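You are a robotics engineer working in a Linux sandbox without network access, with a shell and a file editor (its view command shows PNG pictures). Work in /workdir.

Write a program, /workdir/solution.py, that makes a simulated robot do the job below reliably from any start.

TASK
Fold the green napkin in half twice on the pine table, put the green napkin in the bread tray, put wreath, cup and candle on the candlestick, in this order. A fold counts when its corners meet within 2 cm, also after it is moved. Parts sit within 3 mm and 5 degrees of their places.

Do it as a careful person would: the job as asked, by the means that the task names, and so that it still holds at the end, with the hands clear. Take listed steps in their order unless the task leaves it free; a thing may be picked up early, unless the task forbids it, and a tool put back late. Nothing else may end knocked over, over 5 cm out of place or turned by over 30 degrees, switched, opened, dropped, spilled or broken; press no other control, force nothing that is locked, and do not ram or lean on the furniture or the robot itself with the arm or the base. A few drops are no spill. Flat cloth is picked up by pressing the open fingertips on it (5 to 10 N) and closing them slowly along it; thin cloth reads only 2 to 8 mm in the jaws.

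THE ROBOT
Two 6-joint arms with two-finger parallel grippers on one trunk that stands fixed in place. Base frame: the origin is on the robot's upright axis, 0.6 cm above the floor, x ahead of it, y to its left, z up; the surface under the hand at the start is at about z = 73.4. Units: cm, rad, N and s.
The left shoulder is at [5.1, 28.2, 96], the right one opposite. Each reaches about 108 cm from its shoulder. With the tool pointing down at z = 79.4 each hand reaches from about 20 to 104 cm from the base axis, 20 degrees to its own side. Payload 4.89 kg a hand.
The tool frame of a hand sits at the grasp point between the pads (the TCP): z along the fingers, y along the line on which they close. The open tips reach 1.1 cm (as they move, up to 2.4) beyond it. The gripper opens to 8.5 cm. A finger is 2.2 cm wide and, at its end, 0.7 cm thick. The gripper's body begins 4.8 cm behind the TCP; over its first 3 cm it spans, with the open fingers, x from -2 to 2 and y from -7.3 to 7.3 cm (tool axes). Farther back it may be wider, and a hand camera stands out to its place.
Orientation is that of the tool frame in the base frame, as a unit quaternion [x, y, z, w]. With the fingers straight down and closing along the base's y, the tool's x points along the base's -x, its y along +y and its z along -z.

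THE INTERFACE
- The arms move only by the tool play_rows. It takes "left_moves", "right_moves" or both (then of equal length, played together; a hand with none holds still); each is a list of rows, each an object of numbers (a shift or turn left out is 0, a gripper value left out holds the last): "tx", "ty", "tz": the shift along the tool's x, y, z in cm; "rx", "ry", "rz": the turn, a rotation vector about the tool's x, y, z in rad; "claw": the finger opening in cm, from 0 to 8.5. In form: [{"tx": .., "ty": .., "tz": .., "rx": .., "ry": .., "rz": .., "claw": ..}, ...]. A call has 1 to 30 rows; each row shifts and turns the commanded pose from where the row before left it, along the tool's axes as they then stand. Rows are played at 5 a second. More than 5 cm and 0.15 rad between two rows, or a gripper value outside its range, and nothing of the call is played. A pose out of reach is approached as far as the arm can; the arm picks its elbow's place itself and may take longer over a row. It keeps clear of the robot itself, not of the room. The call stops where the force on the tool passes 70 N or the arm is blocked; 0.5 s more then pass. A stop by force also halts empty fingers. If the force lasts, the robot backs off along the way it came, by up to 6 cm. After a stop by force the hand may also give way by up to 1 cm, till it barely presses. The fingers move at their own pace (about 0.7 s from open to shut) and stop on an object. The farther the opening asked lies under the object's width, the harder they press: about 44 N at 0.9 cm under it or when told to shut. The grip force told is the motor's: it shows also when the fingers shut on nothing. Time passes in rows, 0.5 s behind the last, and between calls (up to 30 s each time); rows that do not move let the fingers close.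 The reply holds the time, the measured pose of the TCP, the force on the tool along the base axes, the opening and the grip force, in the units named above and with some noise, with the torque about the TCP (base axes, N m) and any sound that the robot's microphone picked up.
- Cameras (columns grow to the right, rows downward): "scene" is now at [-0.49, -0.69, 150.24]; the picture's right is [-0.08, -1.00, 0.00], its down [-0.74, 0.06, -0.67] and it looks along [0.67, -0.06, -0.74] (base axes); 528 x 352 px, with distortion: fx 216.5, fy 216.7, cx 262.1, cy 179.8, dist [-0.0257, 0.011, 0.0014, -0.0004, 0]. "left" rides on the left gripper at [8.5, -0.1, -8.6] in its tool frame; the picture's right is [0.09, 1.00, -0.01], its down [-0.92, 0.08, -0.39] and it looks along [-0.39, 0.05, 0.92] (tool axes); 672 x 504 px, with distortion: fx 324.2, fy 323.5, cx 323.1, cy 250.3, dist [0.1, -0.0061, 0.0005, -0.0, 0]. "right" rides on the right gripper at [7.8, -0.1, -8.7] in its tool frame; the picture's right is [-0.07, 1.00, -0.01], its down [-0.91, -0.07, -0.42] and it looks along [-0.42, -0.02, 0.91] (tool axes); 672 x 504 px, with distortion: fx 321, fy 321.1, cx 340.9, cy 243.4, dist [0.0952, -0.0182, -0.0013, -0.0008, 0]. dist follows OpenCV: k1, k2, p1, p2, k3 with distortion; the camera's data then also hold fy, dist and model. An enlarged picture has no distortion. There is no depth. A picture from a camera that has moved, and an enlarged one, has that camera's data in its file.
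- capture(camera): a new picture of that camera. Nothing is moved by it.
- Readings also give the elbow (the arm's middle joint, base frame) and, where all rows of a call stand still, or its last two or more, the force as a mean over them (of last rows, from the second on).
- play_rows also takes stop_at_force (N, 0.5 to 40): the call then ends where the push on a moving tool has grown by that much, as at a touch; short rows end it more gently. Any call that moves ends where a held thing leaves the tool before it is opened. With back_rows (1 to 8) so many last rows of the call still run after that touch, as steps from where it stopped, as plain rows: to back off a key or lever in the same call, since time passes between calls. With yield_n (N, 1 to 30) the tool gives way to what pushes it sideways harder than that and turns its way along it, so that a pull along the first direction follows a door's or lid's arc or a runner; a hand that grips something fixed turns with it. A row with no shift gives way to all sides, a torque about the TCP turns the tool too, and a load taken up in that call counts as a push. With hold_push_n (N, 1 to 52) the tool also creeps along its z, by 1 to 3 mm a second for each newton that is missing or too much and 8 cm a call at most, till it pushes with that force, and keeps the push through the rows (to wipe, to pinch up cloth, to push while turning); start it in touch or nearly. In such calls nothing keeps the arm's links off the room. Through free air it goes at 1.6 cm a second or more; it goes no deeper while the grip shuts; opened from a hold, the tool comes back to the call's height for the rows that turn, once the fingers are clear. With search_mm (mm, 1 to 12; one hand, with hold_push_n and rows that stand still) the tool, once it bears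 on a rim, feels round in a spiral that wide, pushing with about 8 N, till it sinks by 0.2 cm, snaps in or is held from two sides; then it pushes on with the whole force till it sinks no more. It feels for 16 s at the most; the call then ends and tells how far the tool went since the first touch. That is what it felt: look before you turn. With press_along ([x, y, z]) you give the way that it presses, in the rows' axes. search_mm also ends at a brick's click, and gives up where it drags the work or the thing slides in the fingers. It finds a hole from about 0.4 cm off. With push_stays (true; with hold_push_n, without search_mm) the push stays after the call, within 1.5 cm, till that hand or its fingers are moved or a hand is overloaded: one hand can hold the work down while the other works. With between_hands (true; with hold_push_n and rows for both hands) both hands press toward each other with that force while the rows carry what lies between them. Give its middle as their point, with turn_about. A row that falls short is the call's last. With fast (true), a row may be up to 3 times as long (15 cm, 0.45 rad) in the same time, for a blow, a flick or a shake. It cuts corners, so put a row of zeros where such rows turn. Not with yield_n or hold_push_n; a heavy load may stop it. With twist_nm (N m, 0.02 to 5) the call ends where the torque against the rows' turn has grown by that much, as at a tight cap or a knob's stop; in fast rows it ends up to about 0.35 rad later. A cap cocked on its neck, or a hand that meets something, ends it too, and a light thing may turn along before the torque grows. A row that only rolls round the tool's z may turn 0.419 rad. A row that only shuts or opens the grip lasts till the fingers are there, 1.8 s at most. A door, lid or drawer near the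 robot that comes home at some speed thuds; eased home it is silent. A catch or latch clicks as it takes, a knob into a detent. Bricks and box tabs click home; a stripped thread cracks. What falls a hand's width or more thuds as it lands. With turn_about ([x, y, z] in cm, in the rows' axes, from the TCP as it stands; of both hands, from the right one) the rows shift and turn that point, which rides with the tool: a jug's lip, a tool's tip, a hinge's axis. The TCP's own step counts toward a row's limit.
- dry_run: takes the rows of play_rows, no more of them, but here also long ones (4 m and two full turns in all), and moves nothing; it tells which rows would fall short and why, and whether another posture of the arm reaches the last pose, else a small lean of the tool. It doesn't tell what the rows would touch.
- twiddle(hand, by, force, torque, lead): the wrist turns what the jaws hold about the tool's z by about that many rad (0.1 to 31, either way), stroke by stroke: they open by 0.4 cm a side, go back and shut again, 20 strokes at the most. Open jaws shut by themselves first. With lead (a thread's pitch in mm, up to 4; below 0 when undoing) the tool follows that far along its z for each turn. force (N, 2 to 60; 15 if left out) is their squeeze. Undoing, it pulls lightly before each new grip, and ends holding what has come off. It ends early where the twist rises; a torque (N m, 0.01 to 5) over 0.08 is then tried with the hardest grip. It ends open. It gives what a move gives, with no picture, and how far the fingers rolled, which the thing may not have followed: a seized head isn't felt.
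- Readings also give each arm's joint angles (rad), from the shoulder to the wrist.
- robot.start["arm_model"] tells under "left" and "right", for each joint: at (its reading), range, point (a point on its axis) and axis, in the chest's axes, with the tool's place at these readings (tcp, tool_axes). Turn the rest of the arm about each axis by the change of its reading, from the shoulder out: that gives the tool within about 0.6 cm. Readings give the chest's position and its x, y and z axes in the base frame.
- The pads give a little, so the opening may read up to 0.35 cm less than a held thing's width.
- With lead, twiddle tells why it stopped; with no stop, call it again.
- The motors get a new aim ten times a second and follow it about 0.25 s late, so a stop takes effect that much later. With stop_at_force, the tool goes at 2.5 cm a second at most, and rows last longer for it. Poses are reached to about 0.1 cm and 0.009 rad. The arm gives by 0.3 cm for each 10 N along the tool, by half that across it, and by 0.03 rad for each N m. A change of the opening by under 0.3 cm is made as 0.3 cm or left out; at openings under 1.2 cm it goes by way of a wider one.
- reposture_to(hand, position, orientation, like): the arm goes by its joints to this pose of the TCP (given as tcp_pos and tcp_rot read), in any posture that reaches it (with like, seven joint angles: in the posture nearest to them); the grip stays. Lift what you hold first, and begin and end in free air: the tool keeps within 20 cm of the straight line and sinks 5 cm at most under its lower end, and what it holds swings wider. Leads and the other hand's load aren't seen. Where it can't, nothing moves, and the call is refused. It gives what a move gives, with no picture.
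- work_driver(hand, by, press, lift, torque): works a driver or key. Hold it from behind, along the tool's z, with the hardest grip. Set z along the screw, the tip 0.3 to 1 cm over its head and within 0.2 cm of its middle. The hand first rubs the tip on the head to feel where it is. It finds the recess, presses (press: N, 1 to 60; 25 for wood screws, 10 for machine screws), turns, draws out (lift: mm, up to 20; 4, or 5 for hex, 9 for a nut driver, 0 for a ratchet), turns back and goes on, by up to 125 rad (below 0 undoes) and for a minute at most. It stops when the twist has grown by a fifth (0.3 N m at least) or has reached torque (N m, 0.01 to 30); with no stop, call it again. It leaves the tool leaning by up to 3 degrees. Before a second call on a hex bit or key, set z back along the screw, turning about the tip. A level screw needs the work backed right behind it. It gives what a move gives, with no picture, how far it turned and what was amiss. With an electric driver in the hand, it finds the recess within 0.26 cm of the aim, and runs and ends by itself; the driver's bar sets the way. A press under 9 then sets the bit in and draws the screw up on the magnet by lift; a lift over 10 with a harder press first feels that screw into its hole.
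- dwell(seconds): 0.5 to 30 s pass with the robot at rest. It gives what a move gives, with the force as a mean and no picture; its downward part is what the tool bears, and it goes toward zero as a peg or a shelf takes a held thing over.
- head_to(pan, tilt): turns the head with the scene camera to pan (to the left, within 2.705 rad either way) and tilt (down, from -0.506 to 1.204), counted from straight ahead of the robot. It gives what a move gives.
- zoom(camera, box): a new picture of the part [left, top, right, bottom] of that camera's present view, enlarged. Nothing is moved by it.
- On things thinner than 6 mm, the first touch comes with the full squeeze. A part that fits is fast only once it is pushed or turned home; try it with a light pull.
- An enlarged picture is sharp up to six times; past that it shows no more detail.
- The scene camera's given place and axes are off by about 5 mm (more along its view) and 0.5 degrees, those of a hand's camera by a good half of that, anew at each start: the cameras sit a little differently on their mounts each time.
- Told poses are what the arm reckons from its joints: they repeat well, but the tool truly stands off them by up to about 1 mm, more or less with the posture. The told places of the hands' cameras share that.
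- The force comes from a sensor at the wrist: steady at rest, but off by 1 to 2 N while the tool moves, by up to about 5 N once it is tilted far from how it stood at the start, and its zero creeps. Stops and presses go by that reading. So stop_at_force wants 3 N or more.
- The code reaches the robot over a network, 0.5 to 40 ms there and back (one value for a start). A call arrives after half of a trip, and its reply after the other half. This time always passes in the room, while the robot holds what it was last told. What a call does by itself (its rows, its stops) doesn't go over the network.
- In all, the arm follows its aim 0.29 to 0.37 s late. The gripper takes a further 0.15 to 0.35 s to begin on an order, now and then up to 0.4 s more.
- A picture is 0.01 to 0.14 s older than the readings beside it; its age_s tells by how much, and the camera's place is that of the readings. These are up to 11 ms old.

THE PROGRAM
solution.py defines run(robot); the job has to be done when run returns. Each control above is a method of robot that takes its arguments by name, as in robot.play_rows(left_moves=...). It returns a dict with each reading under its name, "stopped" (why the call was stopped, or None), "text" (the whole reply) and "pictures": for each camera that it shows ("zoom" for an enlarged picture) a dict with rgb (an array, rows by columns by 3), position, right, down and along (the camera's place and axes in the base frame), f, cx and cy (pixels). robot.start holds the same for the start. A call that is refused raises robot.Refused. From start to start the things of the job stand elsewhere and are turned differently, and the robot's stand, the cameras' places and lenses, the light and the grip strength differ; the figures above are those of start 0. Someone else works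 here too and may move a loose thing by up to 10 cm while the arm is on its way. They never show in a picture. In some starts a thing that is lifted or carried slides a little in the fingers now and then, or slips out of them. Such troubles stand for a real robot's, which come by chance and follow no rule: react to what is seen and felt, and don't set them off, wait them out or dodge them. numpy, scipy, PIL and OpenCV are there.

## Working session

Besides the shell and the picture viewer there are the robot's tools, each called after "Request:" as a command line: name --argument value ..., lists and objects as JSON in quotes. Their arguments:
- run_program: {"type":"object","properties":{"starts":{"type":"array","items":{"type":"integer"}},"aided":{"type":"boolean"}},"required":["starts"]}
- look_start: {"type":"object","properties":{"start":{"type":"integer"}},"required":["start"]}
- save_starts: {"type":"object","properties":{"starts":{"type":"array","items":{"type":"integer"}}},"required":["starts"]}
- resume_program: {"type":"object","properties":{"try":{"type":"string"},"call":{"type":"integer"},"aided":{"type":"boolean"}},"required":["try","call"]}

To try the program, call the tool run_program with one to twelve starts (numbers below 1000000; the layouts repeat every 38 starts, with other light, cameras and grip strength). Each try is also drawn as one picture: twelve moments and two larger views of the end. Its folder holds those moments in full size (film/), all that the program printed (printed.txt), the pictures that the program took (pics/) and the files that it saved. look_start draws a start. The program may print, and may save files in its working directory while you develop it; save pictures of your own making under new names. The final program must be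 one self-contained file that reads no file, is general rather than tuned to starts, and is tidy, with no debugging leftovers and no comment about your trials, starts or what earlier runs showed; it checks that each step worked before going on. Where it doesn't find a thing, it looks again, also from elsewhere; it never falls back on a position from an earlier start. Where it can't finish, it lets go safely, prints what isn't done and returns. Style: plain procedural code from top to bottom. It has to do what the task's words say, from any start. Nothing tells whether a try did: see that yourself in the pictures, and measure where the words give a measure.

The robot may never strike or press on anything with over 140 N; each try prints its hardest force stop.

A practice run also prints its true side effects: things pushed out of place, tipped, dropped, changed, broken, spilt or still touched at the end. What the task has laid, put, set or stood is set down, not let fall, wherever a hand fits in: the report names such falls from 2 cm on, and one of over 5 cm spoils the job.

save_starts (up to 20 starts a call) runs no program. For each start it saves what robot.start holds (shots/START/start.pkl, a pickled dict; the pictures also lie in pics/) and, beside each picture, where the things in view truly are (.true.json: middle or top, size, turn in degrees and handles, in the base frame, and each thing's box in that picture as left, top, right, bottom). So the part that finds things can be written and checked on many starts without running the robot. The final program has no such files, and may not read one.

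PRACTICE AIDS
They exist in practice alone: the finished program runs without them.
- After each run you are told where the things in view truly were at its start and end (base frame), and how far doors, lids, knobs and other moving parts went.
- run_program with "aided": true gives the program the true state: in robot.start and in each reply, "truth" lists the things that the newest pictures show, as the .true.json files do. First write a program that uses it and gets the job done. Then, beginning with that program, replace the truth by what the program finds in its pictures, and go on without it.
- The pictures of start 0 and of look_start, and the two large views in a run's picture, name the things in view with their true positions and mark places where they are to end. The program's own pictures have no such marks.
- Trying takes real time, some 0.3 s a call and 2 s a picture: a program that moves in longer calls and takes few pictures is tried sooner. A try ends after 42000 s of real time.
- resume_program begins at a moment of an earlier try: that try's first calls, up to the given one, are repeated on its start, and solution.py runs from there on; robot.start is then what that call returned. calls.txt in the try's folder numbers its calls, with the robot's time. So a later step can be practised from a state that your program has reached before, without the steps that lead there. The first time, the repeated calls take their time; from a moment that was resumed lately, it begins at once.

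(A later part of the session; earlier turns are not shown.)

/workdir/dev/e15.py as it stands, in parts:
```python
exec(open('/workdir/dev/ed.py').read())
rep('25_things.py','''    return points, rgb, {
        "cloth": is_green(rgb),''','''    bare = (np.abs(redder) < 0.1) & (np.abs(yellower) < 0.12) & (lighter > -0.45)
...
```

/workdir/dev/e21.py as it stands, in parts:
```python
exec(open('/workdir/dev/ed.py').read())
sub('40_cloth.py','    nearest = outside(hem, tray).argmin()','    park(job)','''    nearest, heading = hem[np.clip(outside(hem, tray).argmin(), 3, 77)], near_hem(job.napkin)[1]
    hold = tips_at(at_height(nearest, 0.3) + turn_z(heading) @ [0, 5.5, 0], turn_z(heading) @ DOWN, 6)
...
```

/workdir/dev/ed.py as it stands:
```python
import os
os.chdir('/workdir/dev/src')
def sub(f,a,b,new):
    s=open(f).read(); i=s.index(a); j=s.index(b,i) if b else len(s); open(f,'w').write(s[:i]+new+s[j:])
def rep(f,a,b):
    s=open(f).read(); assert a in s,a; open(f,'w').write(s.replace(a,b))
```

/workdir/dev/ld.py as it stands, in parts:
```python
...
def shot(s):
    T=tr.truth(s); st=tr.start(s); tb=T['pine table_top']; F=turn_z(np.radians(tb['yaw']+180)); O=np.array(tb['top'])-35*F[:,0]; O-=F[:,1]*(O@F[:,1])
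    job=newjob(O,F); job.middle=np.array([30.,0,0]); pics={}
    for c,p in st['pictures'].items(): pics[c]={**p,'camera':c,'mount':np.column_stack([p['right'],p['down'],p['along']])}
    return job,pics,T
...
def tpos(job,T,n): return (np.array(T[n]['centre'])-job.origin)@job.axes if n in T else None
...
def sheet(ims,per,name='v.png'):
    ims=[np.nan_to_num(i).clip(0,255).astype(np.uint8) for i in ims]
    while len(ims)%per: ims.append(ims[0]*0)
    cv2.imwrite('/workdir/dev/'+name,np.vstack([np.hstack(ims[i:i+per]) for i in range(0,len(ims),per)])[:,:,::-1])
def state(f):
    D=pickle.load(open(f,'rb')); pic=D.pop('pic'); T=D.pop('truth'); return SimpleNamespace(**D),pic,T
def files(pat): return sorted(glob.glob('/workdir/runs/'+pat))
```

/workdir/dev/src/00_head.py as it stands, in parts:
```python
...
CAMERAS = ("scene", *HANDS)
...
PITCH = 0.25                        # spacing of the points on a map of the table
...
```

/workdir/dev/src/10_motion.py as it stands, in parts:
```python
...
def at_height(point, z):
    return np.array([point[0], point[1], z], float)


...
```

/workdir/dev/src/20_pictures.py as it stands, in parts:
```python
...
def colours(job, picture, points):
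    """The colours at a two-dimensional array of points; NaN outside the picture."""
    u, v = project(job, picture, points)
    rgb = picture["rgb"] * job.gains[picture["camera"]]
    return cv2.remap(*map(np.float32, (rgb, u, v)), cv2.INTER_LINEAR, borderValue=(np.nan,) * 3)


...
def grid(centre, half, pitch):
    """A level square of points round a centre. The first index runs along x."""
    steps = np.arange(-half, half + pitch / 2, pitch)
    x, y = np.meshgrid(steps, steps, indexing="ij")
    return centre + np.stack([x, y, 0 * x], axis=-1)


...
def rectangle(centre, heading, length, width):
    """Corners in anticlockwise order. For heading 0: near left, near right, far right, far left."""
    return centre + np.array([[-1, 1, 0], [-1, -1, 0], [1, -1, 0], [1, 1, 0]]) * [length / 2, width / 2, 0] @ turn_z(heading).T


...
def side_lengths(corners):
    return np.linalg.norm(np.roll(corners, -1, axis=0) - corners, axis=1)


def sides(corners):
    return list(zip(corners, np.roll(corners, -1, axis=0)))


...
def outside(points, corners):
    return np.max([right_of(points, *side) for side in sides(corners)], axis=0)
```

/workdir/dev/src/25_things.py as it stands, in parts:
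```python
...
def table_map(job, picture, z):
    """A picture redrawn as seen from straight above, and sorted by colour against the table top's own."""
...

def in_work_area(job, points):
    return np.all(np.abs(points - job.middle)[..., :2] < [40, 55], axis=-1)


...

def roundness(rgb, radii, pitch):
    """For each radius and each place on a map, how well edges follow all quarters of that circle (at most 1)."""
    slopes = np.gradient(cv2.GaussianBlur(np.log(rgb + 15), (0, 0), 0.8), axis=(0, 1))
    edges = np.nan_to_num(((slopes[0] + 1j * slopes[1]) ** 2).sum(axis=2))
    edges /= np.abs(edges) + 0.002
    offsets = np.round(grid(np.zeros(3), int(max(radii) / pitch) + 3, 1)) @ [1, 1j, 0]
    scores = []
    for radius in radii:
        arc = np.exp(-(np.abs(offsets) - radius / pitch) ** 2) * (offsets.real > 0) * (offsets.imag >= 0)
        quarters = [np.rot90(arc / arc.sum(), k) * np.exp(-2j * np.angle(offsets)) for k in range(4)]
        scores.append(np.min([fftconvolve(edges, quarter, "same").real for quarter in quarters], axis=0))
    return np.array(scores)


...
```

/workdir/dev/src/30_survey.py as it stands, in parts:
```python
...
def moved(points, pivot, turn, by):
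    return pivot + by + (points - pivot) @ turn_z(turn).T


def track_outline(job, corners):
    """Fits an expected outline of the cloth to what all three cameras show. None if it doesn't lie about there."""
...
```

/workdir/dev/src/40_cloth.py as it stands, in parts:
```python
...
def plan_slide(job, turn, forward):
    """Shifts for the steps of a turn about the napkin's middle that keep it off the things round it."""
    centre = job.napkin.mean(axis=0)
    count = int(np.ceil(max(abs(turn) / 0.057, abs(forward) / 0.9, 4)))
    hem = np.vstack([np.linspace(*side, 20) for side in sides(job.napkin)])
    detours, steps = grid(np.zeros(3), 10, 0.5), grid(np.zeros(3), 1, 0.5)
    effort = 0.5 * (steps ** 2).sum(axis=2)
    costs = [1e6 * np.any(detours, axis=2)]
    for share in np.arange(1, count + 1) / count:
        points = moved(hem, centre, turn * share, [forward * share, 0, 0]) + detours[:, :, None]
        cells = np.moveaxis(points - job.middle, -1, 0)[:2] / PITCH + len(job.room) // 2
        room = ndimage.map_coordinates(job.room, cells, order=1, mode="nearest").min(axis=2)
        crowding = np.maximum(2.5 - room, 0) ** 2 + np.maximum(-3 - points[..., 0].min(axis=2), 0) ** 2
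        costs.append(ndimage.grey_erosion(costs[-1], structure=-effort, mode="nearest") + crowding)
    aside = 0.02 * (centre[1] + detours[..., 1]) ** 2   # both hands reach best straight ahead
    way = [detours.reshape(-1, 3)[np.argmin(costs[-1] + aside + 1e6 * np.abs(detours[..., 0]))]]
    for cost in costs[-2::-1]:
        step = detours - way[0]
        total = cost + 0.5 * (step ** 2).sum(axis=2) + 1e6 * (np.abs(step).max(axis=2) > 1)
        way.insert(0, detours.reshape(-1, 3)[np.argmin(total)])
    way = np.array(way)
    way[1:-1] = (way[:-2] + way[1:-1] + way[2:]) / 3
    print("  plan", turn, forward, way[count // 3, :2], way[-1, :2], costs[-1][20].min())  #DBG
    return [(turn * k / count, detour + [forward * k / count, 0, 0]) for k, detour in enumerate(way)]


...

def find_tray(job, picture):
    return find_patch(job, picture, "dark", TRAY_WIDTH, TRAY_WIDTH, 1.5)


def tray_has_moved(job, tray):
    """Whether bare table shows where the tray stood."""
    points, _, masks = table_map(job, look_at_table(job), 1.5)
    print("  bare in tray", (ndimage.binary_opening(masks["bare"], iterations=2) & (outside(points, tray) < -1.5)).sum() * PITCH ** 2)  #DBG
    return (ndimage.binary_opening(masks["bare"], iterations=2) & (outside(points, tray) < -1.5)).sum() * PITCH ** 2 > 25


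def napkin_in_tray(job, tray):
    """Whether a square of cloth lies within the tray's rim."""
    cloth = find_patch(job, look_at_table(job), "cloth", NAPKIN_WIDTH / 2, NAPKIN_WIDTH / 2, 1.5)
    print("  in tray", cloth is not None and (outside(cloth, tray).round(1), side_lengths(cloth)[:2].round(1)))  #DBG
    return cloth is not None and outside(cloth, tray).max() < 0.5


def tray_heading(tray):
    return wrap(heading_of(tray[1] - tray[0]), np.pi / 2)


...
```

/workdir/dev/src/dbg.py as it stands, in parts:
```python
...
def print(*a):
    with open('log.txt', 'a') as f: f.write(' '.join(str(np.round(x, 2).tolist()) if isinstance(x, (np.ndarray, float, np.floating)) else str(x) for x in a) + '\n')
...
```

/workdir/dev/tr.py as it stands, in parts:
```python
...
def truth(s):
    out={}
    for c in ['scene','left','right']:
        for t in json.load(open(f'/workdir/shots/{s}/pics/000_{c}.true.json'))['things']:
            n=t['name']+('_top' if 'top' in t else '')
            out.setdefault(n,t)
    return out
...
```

View /workdir/dev/v.png

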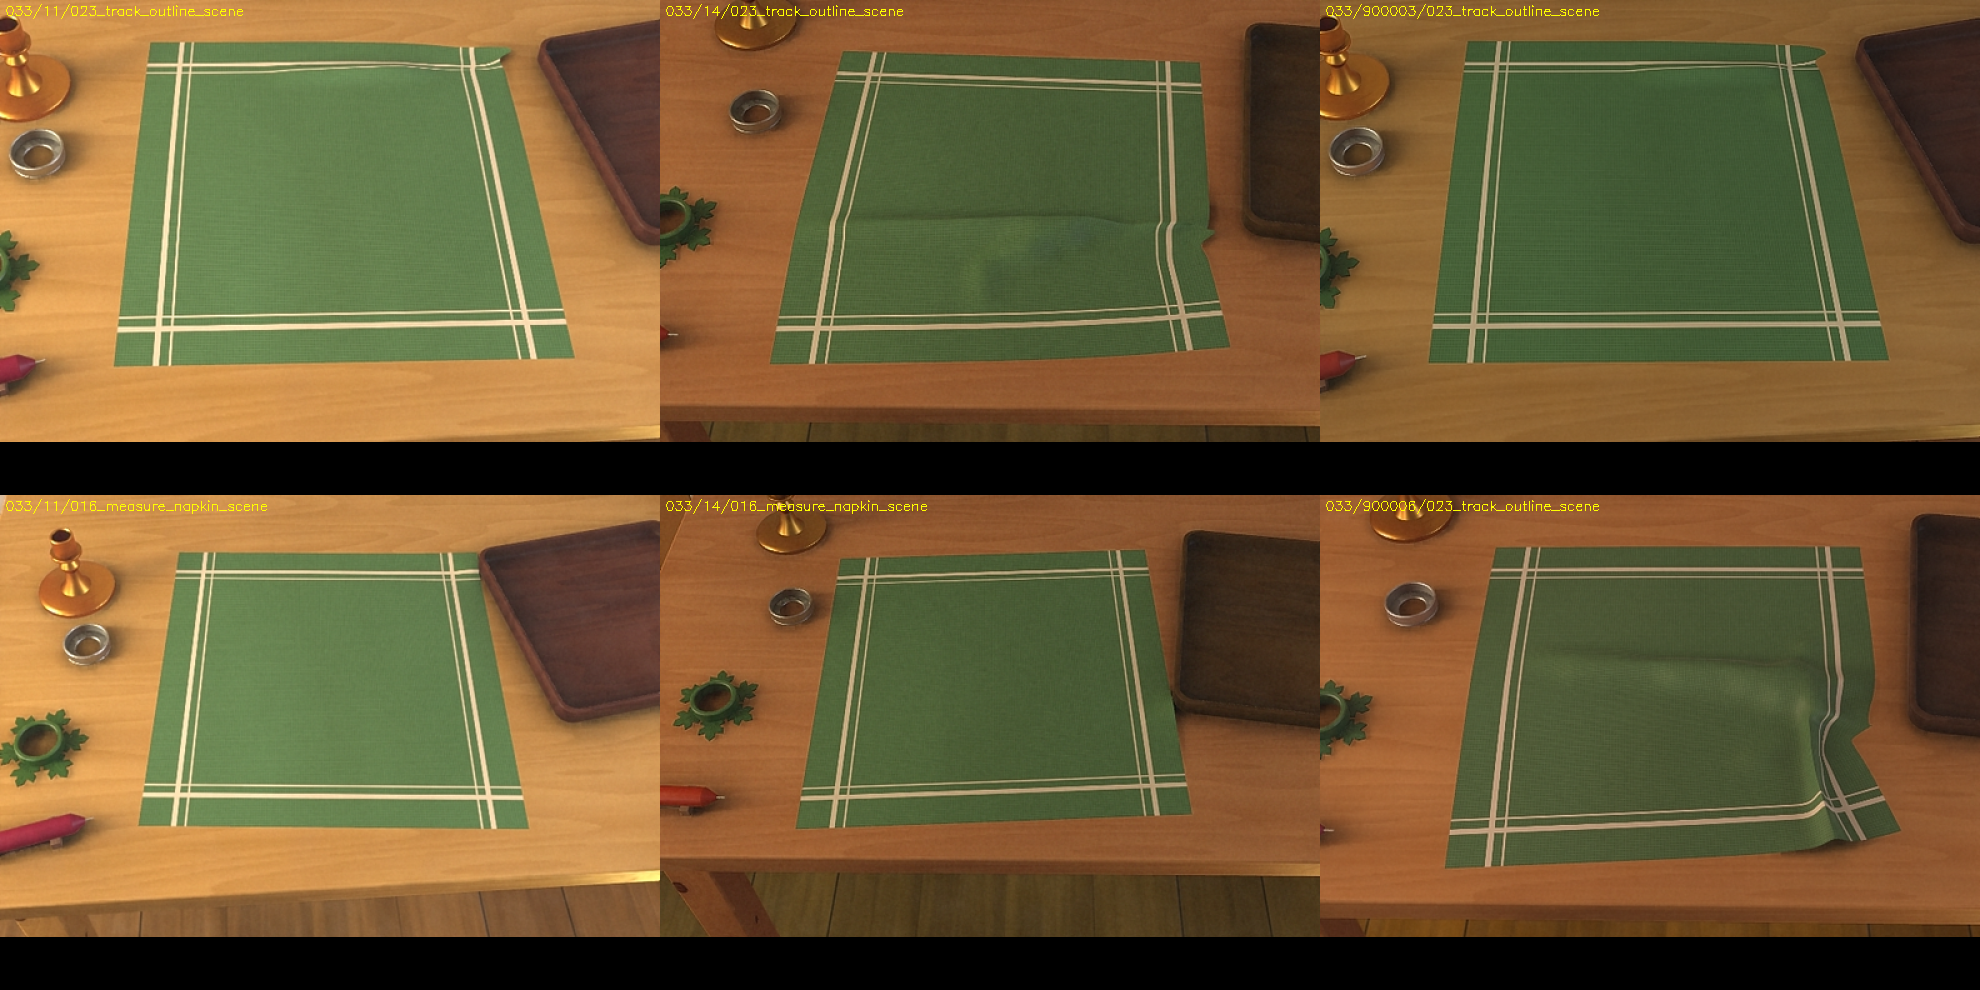

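```bash
cd /workdir/dev; cat tr.py; cat > t21.py <<'E'
exec(open('ld.py').read())
for run in ['033_start11','033_start14','033_start900003','033_start900006']:
    fs=files(run+'/*track_outline*')[:3]
    job,_,T=state(fs[0]); pics=[state(f)[1] for f in fs]
    it=iter(pics); look=lambda *a: next(it)
    o=track_outline(job,job.napkin)
    C=(np.array(T['green napkin']['own_corners'])-job.origin)@job.axes
    C=C[[np.argmin(np.linalg.norm(C-c,axis=1)) for c in o]]
    print(run,side_lengths(o),side_lengths(C),(o-C)[:,:2].ravel(),job.dbg)
import os
for s in sorted(map(int,os.listdir('/workdir/shots'))):
    T=tr.truth(s)
    if 'bread tray' not in T: continue
    t=T['bread tray']; 
    if s==0: print(t, [k for k in T])
E
python3 t21.py
```

```text
import json,pickle
def truth(s):
    out={}
    for c in ['scene','left','right']:
        for t in json.load(open(f'/workdir/shots/{s}/pics/000_{c}.true.json'))['things']:
            n=t['name']+('_top' if 'top' in t else '')
            out.setdefault(n,t)
    return out
def start(s): return pickle.load(open(f'/workdir/shots/{s}/start.pkl','rb'))
033_start11 [40.09 38.87 39.71 40.13] [40.   37.61 40.15 40.  ] [-0.03  0.04 -0.02 -0.04  1.27  0.47  0.11  0.14] [ 76  85 106 109]
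033_start14 [39.75 37.18 40.03 40.13] [40.02 36.32 39.97 39.92] [-0.21  0.39 -0.77  0.64  0.08  0.11 -0.01  0.17] [ 94 104 108  99]
033_start900003 [40.11 39.16 39.87 40.13] [40.   38.3  40.33 40.1 ] [-0.08  0.04 -0.02 -0.08  0.88  0.53 -0.04  0.14] [ 76  73 104 108]
033_start900006 [38.77 37.95 40.23 40.07] [39.15 36.1  40.   40.01] [-0.06  0.15 -1.77  0.38  0.08 -0.12  0.    0.11] [100  69 104 114]
{'name': 'bread tray', 'centre': [60.7, -39.4, 74.8], 'size': [26.2, 26.2, 2.7], 'yaw': -92.0, 'tilt': 0, 'foot_top_z': [73.4, 76.1], 'box': [303, 163, 375, 212]} ['green napkin', 'pine table_top', 'bread tray_top', 'brass candlestick', 'leaf wreath', 'drip cup', 'red candle', 'candle rest', 'bread tray']
```

```bash
cd /workdir/dev; cat > t22.py <<'E'
exec(open('ld.py').read())
ims=[]
for s in sorted(map(int,os.listdir('/workdir/shots'))):
    job,pics,T=shot(s); job.gains=dict.fromkeys(CAMERAS,1.0)
    t=T['bread tray']; tray=rectangle(np.array(t['centre']),np.radians(t['yaw']),*t['size'][:2])
    C=np.array(T['green napkin']['own_corners']); hem=np.vstack([np.linspace(*x,80) for x in sides(C)])
    g=outside(hem,tray).min()
    if g<1.3:
        print(s,s%38,round(g,2),t['size'])
        c=tpos(job,T,'bread tray'); im=colours(job,pics['scene'],grid(at_height(c,1)+[0,-4,0],30,0.2))[::-1,::-1].copy()
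        cv2.putText(im,'%d %.1f'%(s,g),(5,15),0,0.5,(255,255,0),1); ims.append(im)
sheet(ims,6)
E
python3 t22.py
```

```text
0 0 1.05 [26.2, 26.2, 2.7]
2 2 0.45 [25.9, 25.9, 2.6]
4 4 0.13 [28.1, 28.1, 2.5]Traceback (most recent call last):
  File "/workdir/dev/t22.py", line 5, in <module>
    t=T['bread tray']; tray=rectangle(np.array(t['centre']),np.radians(t['yaw']),*t['size'][:2])
      ~^^^^^^^^^^^^^^
KeyError: 'bread tray'
```

View /workdir/dev/v.png

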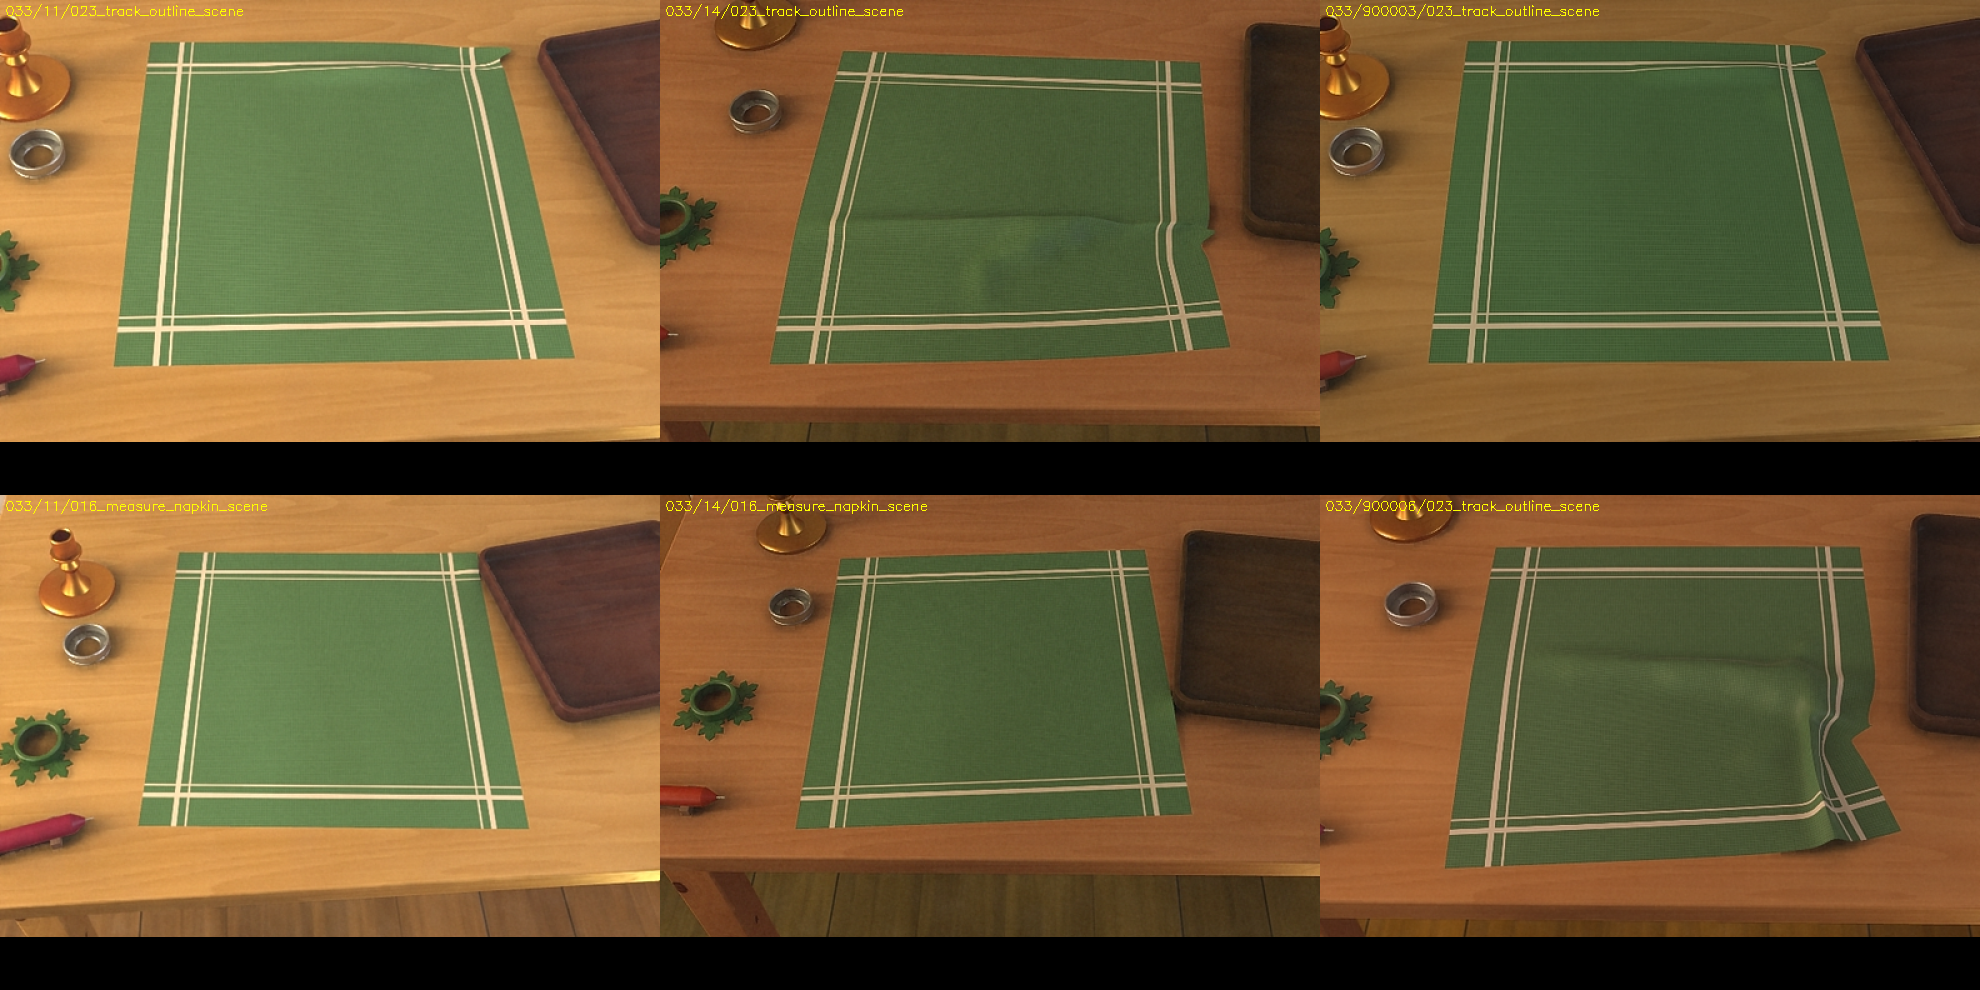

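```bash
cd /workdir/dev; sed -i "s/    t=T\['bread tray'\];/    if 'bread tray' not in T: print('no tray', s, list(T)); continue\n    t=T['bread tray'];/" t22.py; python3 t22.py && echo ok
```

```text
0 0 1.05 [26.2, 26.2, 2.7]
2 2 0.45 [25.9, 25.9, 2.6]
4 4 0.13 [28.1, 28.1, 2.5]
no tray 5 ['green napkin', 'pine table_top', 'bread tray_top', 'brass candlestick', 'leaf wreath', 'drip cup', 'red candle', 'candle rest']
6 6 -0.03 [28.4, 28.4, 2.3]
7 7 0.16 [28.8, 28.8, 2.4]
no tray 8 ['green napkin', 'pine table_top', 'bread tray_top', 'brass candlestick', 'leaf wreath', 'drip cup', 'red candle', 'door lever', 'candle rest']
11 11 -0.57 [26.9, 26.9, 2.6]
13 13 0.91 [27.6, 27.6, 2.4]
14 14 -0.23 [29.0, 29.0, 2.4]
15 15 0.0 [28.5, 28.5, 2.6]
no tray 16 ['green napkin', 'pine table_top', 'bread tray_top', 'brass candlestick', 'leaf wreath', 'drip cup', 'red candle', 'candle rest']
18 18 0.16 [28.5, 28.5, 2.5]
21 21 1.02 [28.8, 28.8, 2.4]
no tray 23 ['green napkin', 'pine table_top', 'bread tray_top', 'brass candlestick', 'leaf wreath', 'drip cup', 'red candle', 'candle rest']
24 24 0.52 [26.6, 26.6, 2.6]
25 25 0.15 [26.8, 26.8, 2.3]
27 27 1.19 [26.1, 26.1, 2.3]
28 28 1.15 [27.6, 27.6, 2.5]
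31 31 0.69 [29.4, 29.4, 2.3]
32 32 0.04 [27.7, 27.7, 2.4]
34 34 0.32 [28.0, 28.0, 2.5]
no tray 35 ['green napkin', 'pine table_top', 'bread tray_top', 'brass candlestick', 'leaf wreath', 'drip cup', 'red candle', 'candle rest']
36 36 0.76 [28.1, 28.1, 2.5]
900003 11 -0.57 [26.9, 26.9, 2.6]
900005 13 0.91 [27.6, 27.6, 2.4]
900006 14 -0.23 [29.0, 29.0, 2.4]
900007 15 0.0 [28.5, 28.5, 2.6]
900010 18 0.16 [28.5, 28.5, 2.5]
no tray 900013 ['green napkin', 'pine table_top', 'bread tray_top', 'brass candlestick', 'leaf wreath', 'drip cup', 'red candle', 'candle rest']
900015 23 1.12 [30.2, 30.2, 2.7]
900016 24 0.62 [26.6, 26.6, 2.6]
900017 25 0.15 [26.8, 26.8, 2.3]
900019 27 1.19 [26.1, 26.1, 2.3]
900020 28 1.15 [27.6, 27.6, 2.5]
ok
```

View /workdir/dev/v.png

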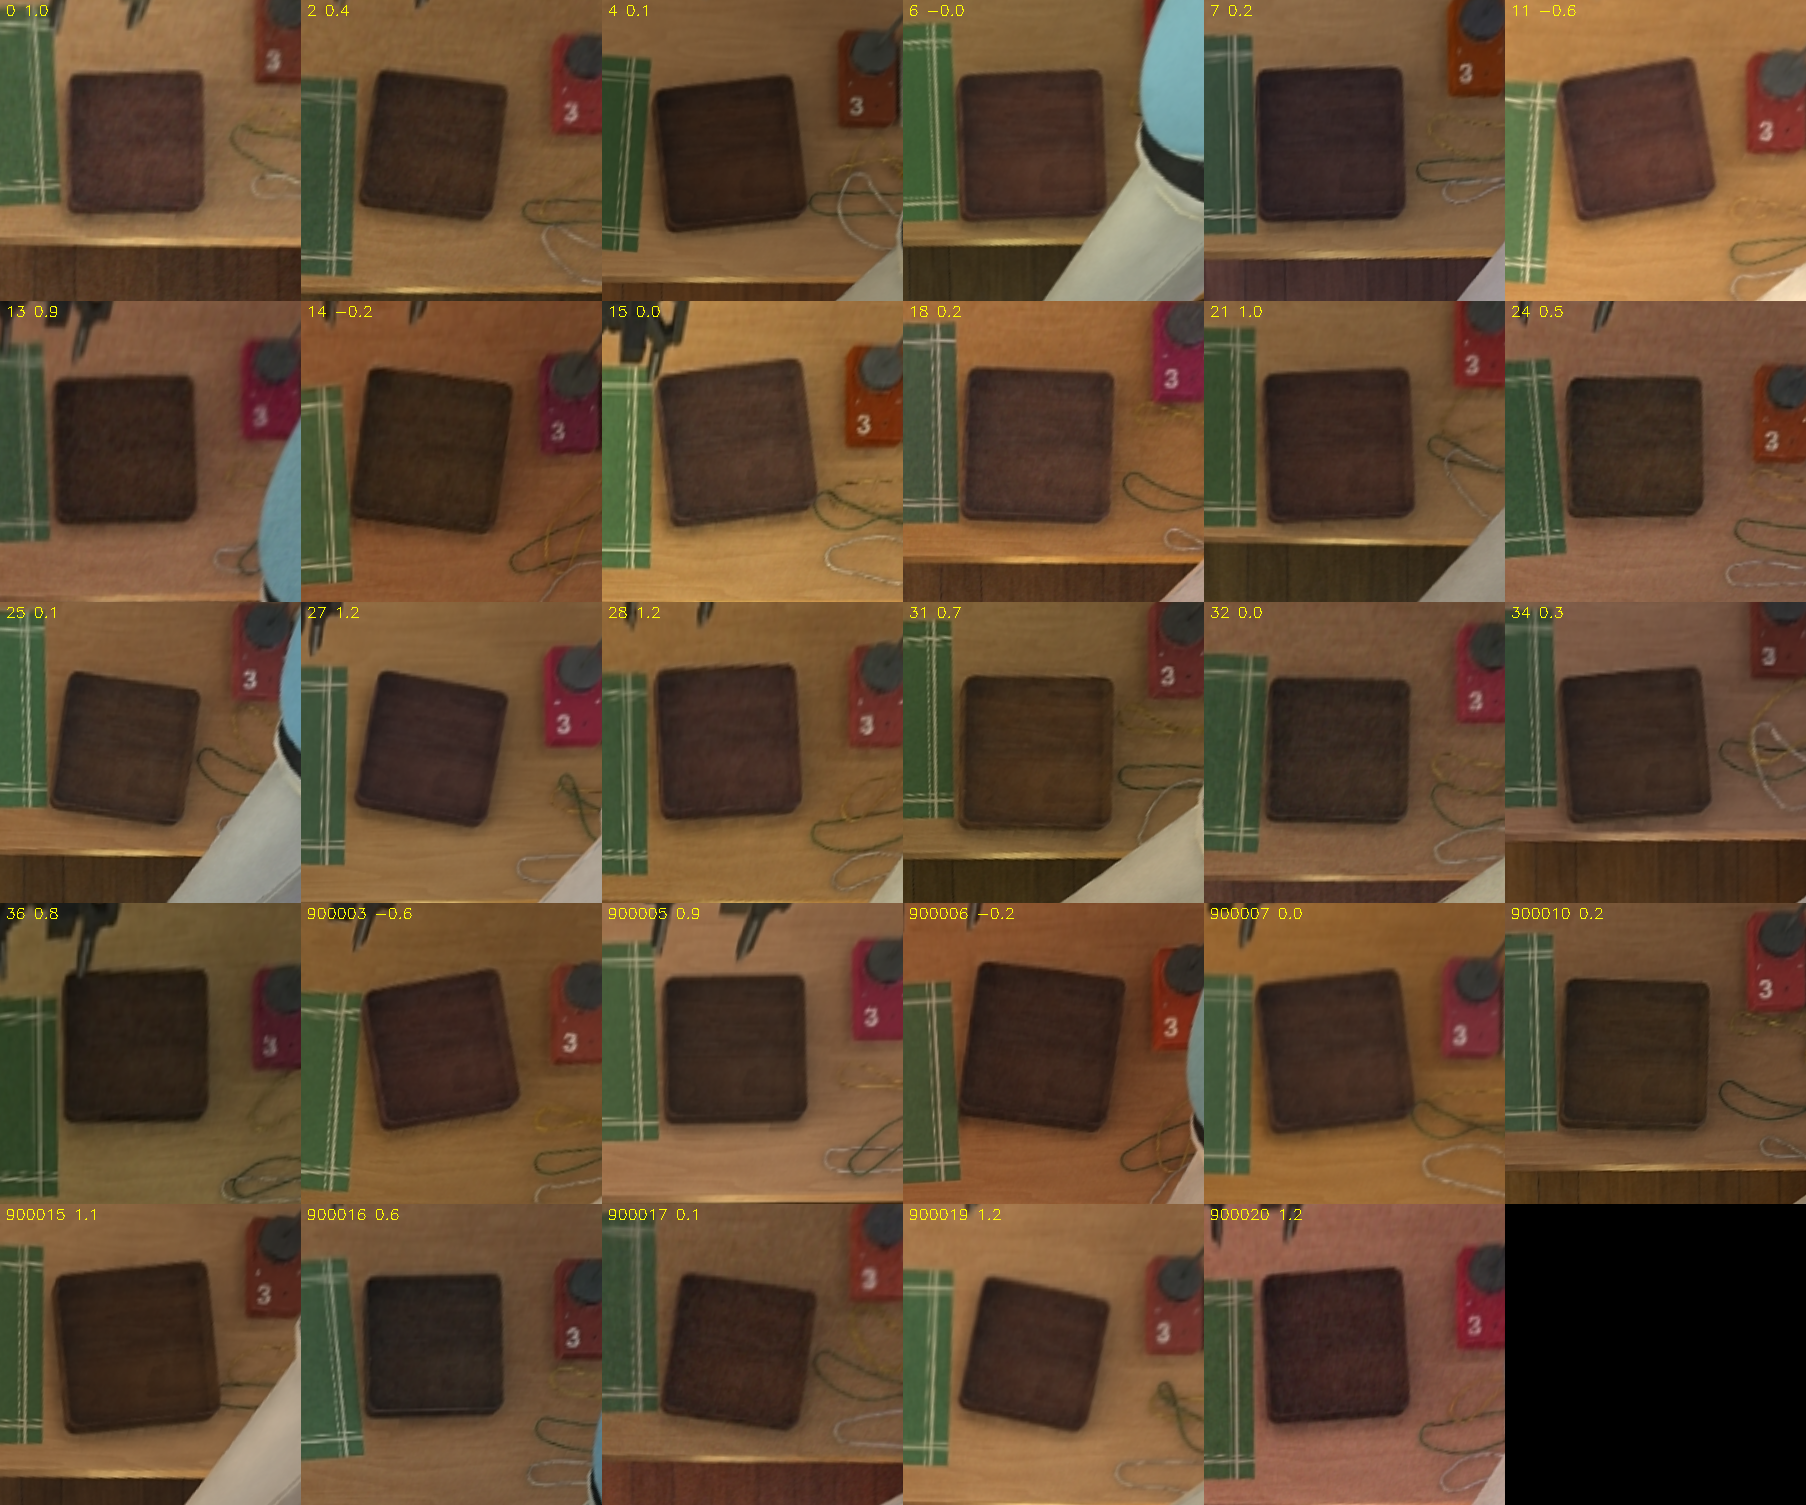

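```bash
cd /workdir/dev; grep -h "tray gap" ../runs/033*/log.txt; cat > t23.py <<'E'
exec(open('ld.py').read())
ims=[]
for f in files('033_start900006/*free_napkin_scene*')+files('033_start14/*free_napkin_scene*')+files('029_start18/*lay_in_tray_scene*')+files('029_start7/*lay_in_tray_scene*')+files('029_start7/*put_in_tray_scene*'):
    job,pic,T=state(f)
    pts,rgb,m=table_map(job,pic,1.5)
    t=find_tray(job,pic); print(f,None if t is None else side_lengths(t))
    im=np.nan_to_num(rgb).copy(); im[m['dark']]+=[0,0,120]
    if t is not None: cv2.polylines(im,[np.int32((t-pts[0,0])[:,1::-1]/PITCH)],True,(255,255,0),1)
    ims.append(cv2.resize(im[140:420,:340][::-1,::-1],None,fx=1.4,fy=1.4))
sheet(ims,4)
E
python3 t23.py
```

```text
  tray gap -1.18
  tray gap -0.47
  tray gap -1.09
  tray gap -0.46
/workdir/runs/033_start900006/018_free_napkin_scene.pkl [30.85 29.61 30.85 29.61]
/workdir/runs/033_start900006/026_free_napkin_scene.pkl None
/workdir/runs/033_start14/018_free_napkin_scene.pkl [30.88 29.61 30.88 29.61]
/workdir/runs/033_start14/026_free_napkin_scene.pkl [30.92 41.87 30.92 41.87]
/workdir/runs/029_start18/072_lay_in_tray_scene.pkl [29.83 28.93 29.83 28.93]
/workdir/runs/029_start7/077_lay_in_tray_scene.pkl [30.25 29.5  30.25 29.5 ]
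/workdir/runs/029_start7/064_put_in_tray_scene.pkl [30.25 29.5  30.25 29.5 ]
/workdir/runs/029_start7/066_put_in_tray_scene.pkl [30.25 29.5  30.25 29.5 ]
/workdir/runs/029_start7/067_put_in_tray_scene.pkl [30.25 29.25 30.25 29.25]
/workdir/runs/029_start7/079_put_in_tray_scene.pkl [30.25 29.5  30.25 29.5 ]
/workdir/runs/029_start7/081_put_in_tray_scene.pkl None
```

View /workdir/dev/v.png

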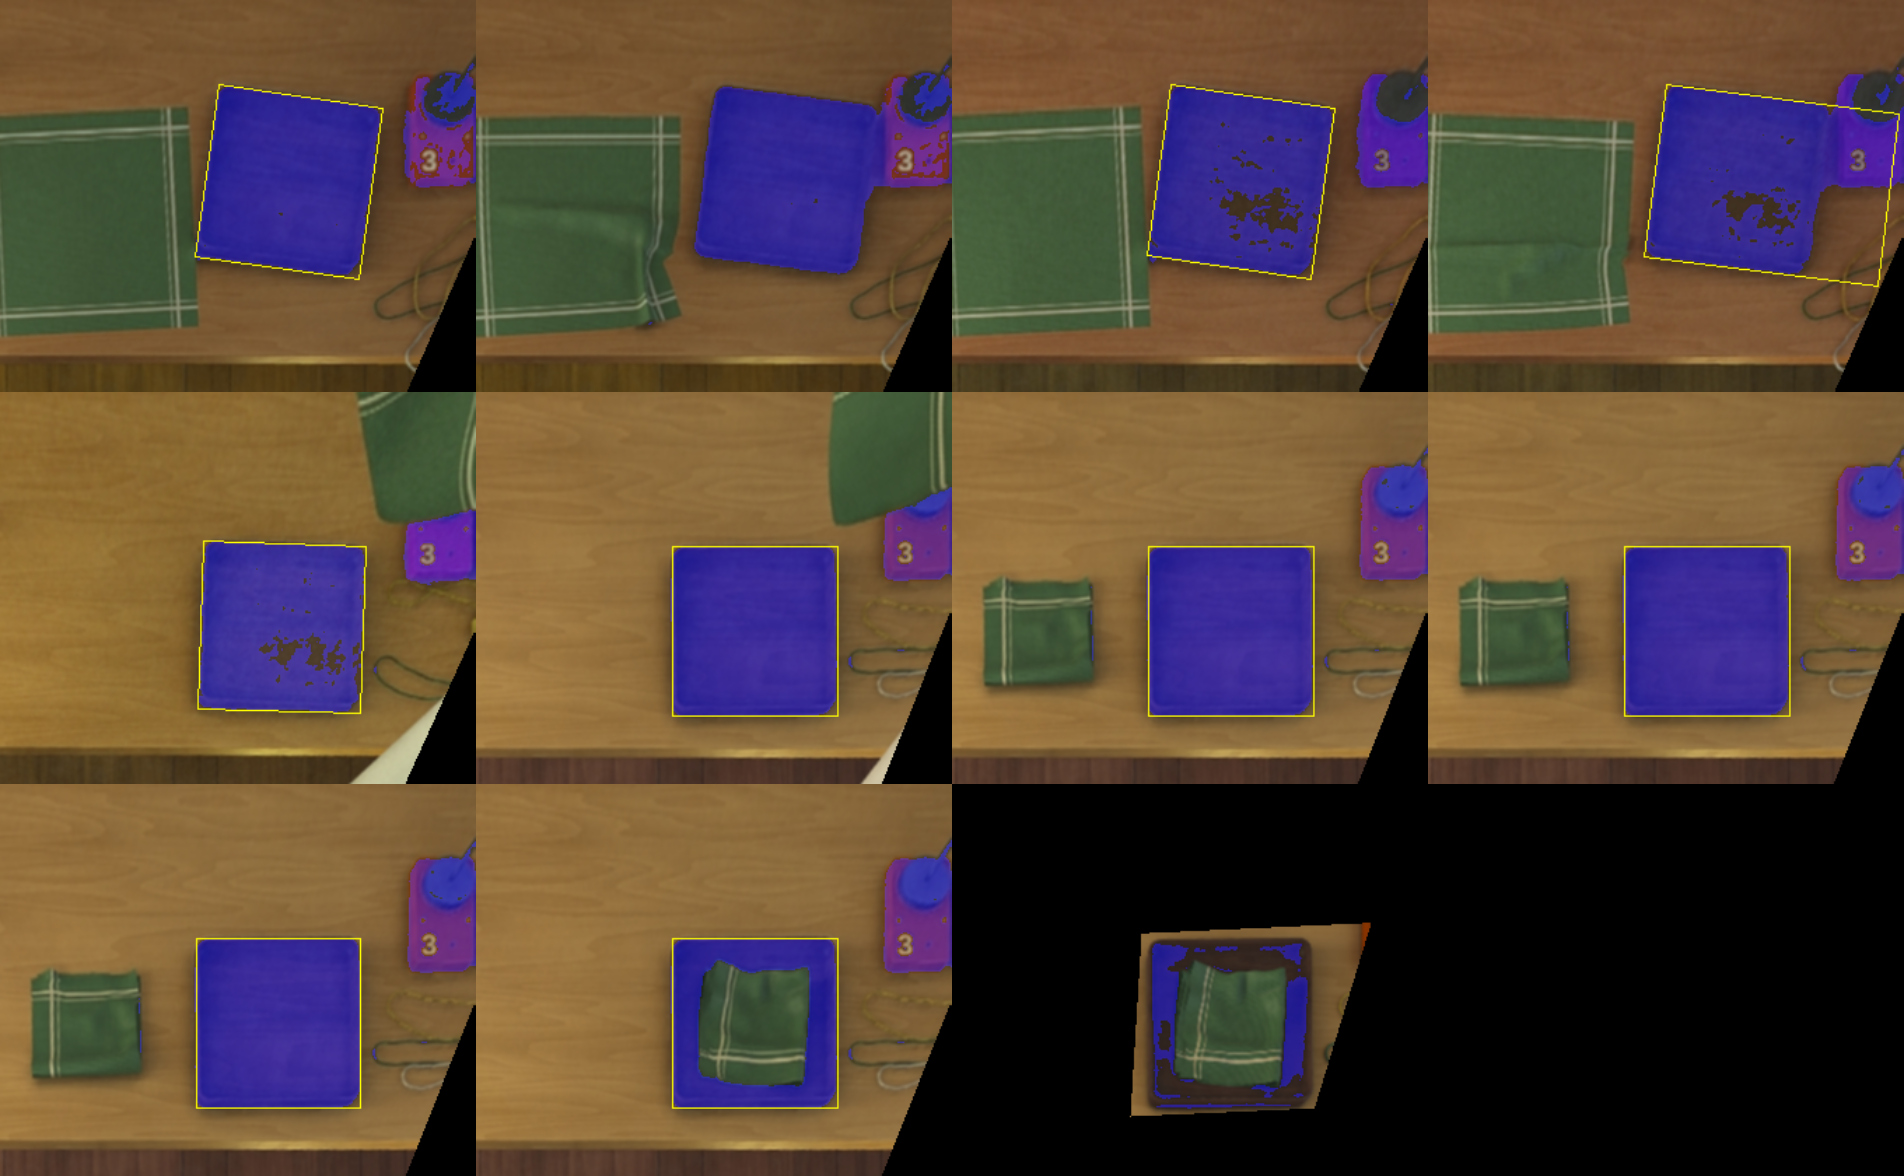

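```bash
cd /workdir/dev; cat > e22.py <<'E'
exec(open('/workdir/dev/ed.py').read())
sub('40_cloth.py','def find_tray(','def tray_has_moved','')
rep('25_things.py','def roundness(','''def find_tray(job, picture):
    """The square that has a dark band inside it and bare table round it, or None."""
    points, _, masks = table_map(job, picture, 1.5)
    shade = ndimage.gaussian_filter(np.float32(masks["dark"]) - masks["bare"], 1.5)
    best, most = None, 0.9
    for heading in np.arange(-np.pi / 4, np.pi / 4, 0.03):
        places = moved(points, job.middle, heading, 0)
        turned = read_map(job, shade, places)
        sums = {cells: cv2.boxFilter(turned, -1, (cells, cells), normalize=False) for cells in range(85, 146, 4)}
        allowed = in_work_area(job, places)
        for cells in range(101, 130, 4):
            score = allowed * (2 * sums[cells] - sums[cells - 16] - sums[cells + 16]) / (32 * cells)
            if score.max() > most:
                best = rectangle(places.reshape(-1, 3)[score.argmax()], heading, cells * PITCH, cells * PITCH)
                most = score.max()
    job.dbg = most  #DBG
    return best


def roundness(''')
rep('25_things.py','def in_work_area(','''def read_map(job, values, points):
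    cells = np.moveaxis(points - job.middle, -1, 0)[:2] / PITCH + len(values) // 2
    return ndimage.map_coordinates(values, cells, order=1, mode="nearest")


def in_work_area(''')
rep('40_cloth.py','''        cells = np.moveaxis(points - job.middle, -1, 0)[:2] / PITCH + len(job.room) // 2
        room = ndimage.map_coordinates(job.room, cells, order=1, mode="nearest").min(axis=2)
''','''        room = read_map(job, job.room, points).min(axis=2)
''')
E
python3 e22.py; cat > t24.py <<'E'
exec(open('ld.py').read())
from multiprocessing import Pool
def one(f):
    if isinstance(f,int):
        job,pics,T=shot(f); pic=pics['scene']; job.middle[1]=tpos(job,T,'green napkin')[1]
    else: job,pic,T=state(f)
    if not hasattr(job,'gains'): job.gains=dict.fromkeys(CAMERAS,1.0)
    t0=time.time(); t=find_tray(job,pic); dt=time.time()-t0
    if 'bread tray' not in T or t is None: return f,t is not None,job.dbg
    q=T['bread tray']; tray=rectangle(np.array(q['centre']),np.radians(q['yaw']),*q['size'][:2]); tray=(tray-job.origin)@job.axes
    C=(np.array(T['green napkin']['own_corners'])-job.origin)@job.axes; hem=np.vstack([np.linspace(*x,80) for x in sides(C)])
    return str(f)[14:] or f,np.array([job.dbg,*(t.mean(0)-tray.mean(0))[:2],side_lengths(t)[0]-q['size'][0],np.degrees(tray_heading(t)-tray_heading(tray)),outside(hem,tray).min(),outside(hem,t).min(),dt])
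with Pool(4) as p:
    for name,L in (('shots',sorted(map(int,os.listdir('/workdir/shots')))),('free',files('03*/*free_napkin_scene*')),('lay',files('02[5-9]*/*_in_tray_scene*')),('round',[files(d[14:]+'/*look_round_scene*')[0] for d in files('029*')+files('030*')])):
        R=p.map(one,L); A=np.array([r[1] for r in R if len(r)==2]); print(name,len(A),'\n',A.min(0),'\n',A.mean(0),'\n',A.max(0), (A[:,6]-A[:,5]).min(),(A[:,6]-A[:,5]).max())
        for r in R:
            if len(r)==3 or name in('free','round') or r[1][0]<1.15: print('  ',*r)
E
python3 t24.py
```

```text
Traceback (most recent call last):
  File "/workdir/dev/t24.py", line 14, in <module>
    for name,L in (('shots',sorted(map(int,os.listdir('/workdir/shots')))),('free',files('03*/*free_napkin_scene*')),('lay',files('02[5-9]*/*_in_tray_scene*')),('round',[files(d[14:]+'/*look_round_scene*')[0] for d in files('029*')+files('030*')])):
                                                                                                                                                                          ~~~~~~~~~~~~~~~~~~~~~~~~~~~~~~~~~~~^^^
IndexError: list index out of range
```

```bash
cd /workdir/dev; grep -n "def find_tray\|def read_map\|read_map(" src/*.py; sed -i "s/\[files(d\[14:\]+'\/\*look_round_scene\*')\[0\] for d in files('029\*')+files('030\*')\]/[f for d in files('029*')+files('030*') for f in files(d[14:]+'\/*look_round_scene*')[:1]]/" t24.py; nproc; time python3 t24.py
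```

```text
src/25_things.py:25:def read_map(job, values, points):
src/25_things.py:49:def find_tray(job, picture):
src/25_things.py:56:        turned = read_map(job, shade, places)
src/40_cloth.py:55:        room = read_map(job, job.room, points).min(axis=2)
2
shots 52 
 [ 1.07 -1.4  -2.1   0.15 -1.71 -0.57 -1.76  2.14] 
 [ 1.39  0.37 -0.26  1.33  0.12  1.6   1.23  4.25] 
 [1.61 1.89 1.32 2.75 1.13 4.12 5.6  5.28] -1.7906561749601106 1.7902922455777528
   5 True 1.4404007
   8 True 1.511237
   16 True 1.3566936
   18 [ 1.09  0.62 -1.16  1.75 -0.03  0.16  0.4   5.21]
   23 True 1.5059428
   28 [ 1.07  1.58  0.47  2.65  0.13  1.15 -0.64  4.22]
   29 [ 1.08 -1.08  0.93  0.75  0.13  2.7   1.31  3.68]
   35 True 1.3796157
   900007 [ 1.07 -0.01 -0.21  1.75 -0.43  0.   -0.6   4.36]
   900013 True 1.2519917
free 14 
 [ 1.22 -0.94 -3.68  1.25 -1.45 -1.3  -1.12  2.5 ] 
 [ 1.32  0.32 -0.76  1.66  0.38  0.23  0.1   4.25] 
 [ 1.42  2.69 -0.06  2.35  1.99  2.75  2.21  5.14] -1.3919477990187725 1.990930865777686
   031_start11/018_free_napkin_scene.pkl [ 1.41  0.33 -0.13  1.35  0.27 -0.57 -1.12  5.14]
   031_start14/018_free_napkin_scene.pkl [ 1.27  0.27 -0.53  1.25  0.78 -0.23 -0.26  4.79]
   032_start11/018_free_napkin_scene.pkl [ 1.41  0.37 -0.13  1.35  0.27 -0.57 -1.11  3.72]
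   032_start11/022_free_napkin_scene.pkl [ 1.42 -0.94 -2.01  2.35  1.99 -1.13 -0.9   4.56]
   032_start14/018_free_napkin_scene.pkl [ 1.25  0.23 -0.53  1.25  0.78 -0.23 -0.25  4.69]
   032_start14/022_free_napkin_scene.pkl [ 1.23  2.69 -3.68  2.25 -0.93 -1.3   0.69  4.23]
   033_start11/018_free_napkin_scene.pkl [ 1.4   0.33 -0.13  1.35  0.27 -0.57 -1.12  3.84]
   033_start11/026_free_napkin_scene.pkl [ 1.4   0.15 -0.13  1.35 -0.45  2.62  2.21  5.01]
   033_start14/018_free_napkin_scene.pkl [ 1.25  0.06 -0.73  1.25  0.96 -0.23 -0.08  4.6 ]
   033_start14/026_free_napkin_scene.pkl [ 1.22  0.15 -1.    2.25 -0.04  2.04  1.78  4.98]
   033_start900003/018_free_napkin_scene.pkl [ 1.39  0.4  -0.28  1.35 -1.45 -0.57 -0.81  3.78]
   033_start900003/026_free_napkin_scene.pkl [ 1.35  0.31 -0.06  2.35  1.27  2.75  1.36  4.49]
   033_start900006/018_free_napkin_scene.pkl [ 1.26 -0.03 -0.54  1.25  0.78 -0.23 -0.21  3.22]
   033_start900006/026_free_napkin_scene.pkl [ 1.22  0.15 -0.81  2.25  0.78  1.43  1.2   2.5 ]
lay 99 
 [ 0.92 -0.2  -0.68 -0.65 -2.31 -8.19 -8.5   2.53] 
 [ 1.44  0.19 -0.27  1.43 -0.17 15.09 14.56  4.3 ] 
 [ 1.59  0.53 -0.04  2.25  1.61 34.97 34.54  5.34] -1.3867792169395456 0.9614982775668688
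   /workdir/runs/026_start13/069_put_in_tray_scene.pkl False 0.9
   /workdir/runs/026_start19/066_put_in_tray_scene.pkl False 0.9
   026_start19/067_put_in_tray_scene.pkl [ 1.13  0.27 -0.37  0.55 -2.31 -5.79 -6.    4.43]
   026_start31/069_put_in_tray_scene.pkl [ 0.92  0.12 -0.1   0.85  0.94 -7.96 -8.24  4.82]
   /workdir/runs/026_start31/070_put_in_tray_scene.pkl False 0.9
   026_start4/066_put_in_tray_scene.pkl [ 1.12  0.32 -0.09  1.15 -0.2  -7.1  -7.45  4.92]
   /workdir/runs/029_start18/076_put_in_tray_scene.pkl False 0.9
   029_start22/073_put_in_tray_scene.pkl [ 0.92  0.13 -0.49  0.95  1.61 -5.89 -5.94  4.59]
   /workdir/runs/029_start7/081_put_in_tray_scene.pkl False 0.9
   /workdir/runs/029_start8/100_put_in_tray_scene.pkl False 0.9Traceback (most recent call last):
  File "/workdir/dev/t24.py", line 15, in <module>
    R=p.map(one,L); A=np.array([r[1] for r in R if len(r)==2]); print(name,len(A),'\n',A.min(0),'\n',A.mean(0),'\n',A.max(0), (A[:,6]-A[:,5]).min(),(A[:,6]-A[:,5]).max())
                                                                                       ~~~~~^^^
    return umr_minimum(a, axis, None, out, keepdims, initial, where)
ValueError: zero-size array to reduction operation minimum which has no identity

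real	3m21.374s
user	6m22.171s
sys	0m10.843s
```

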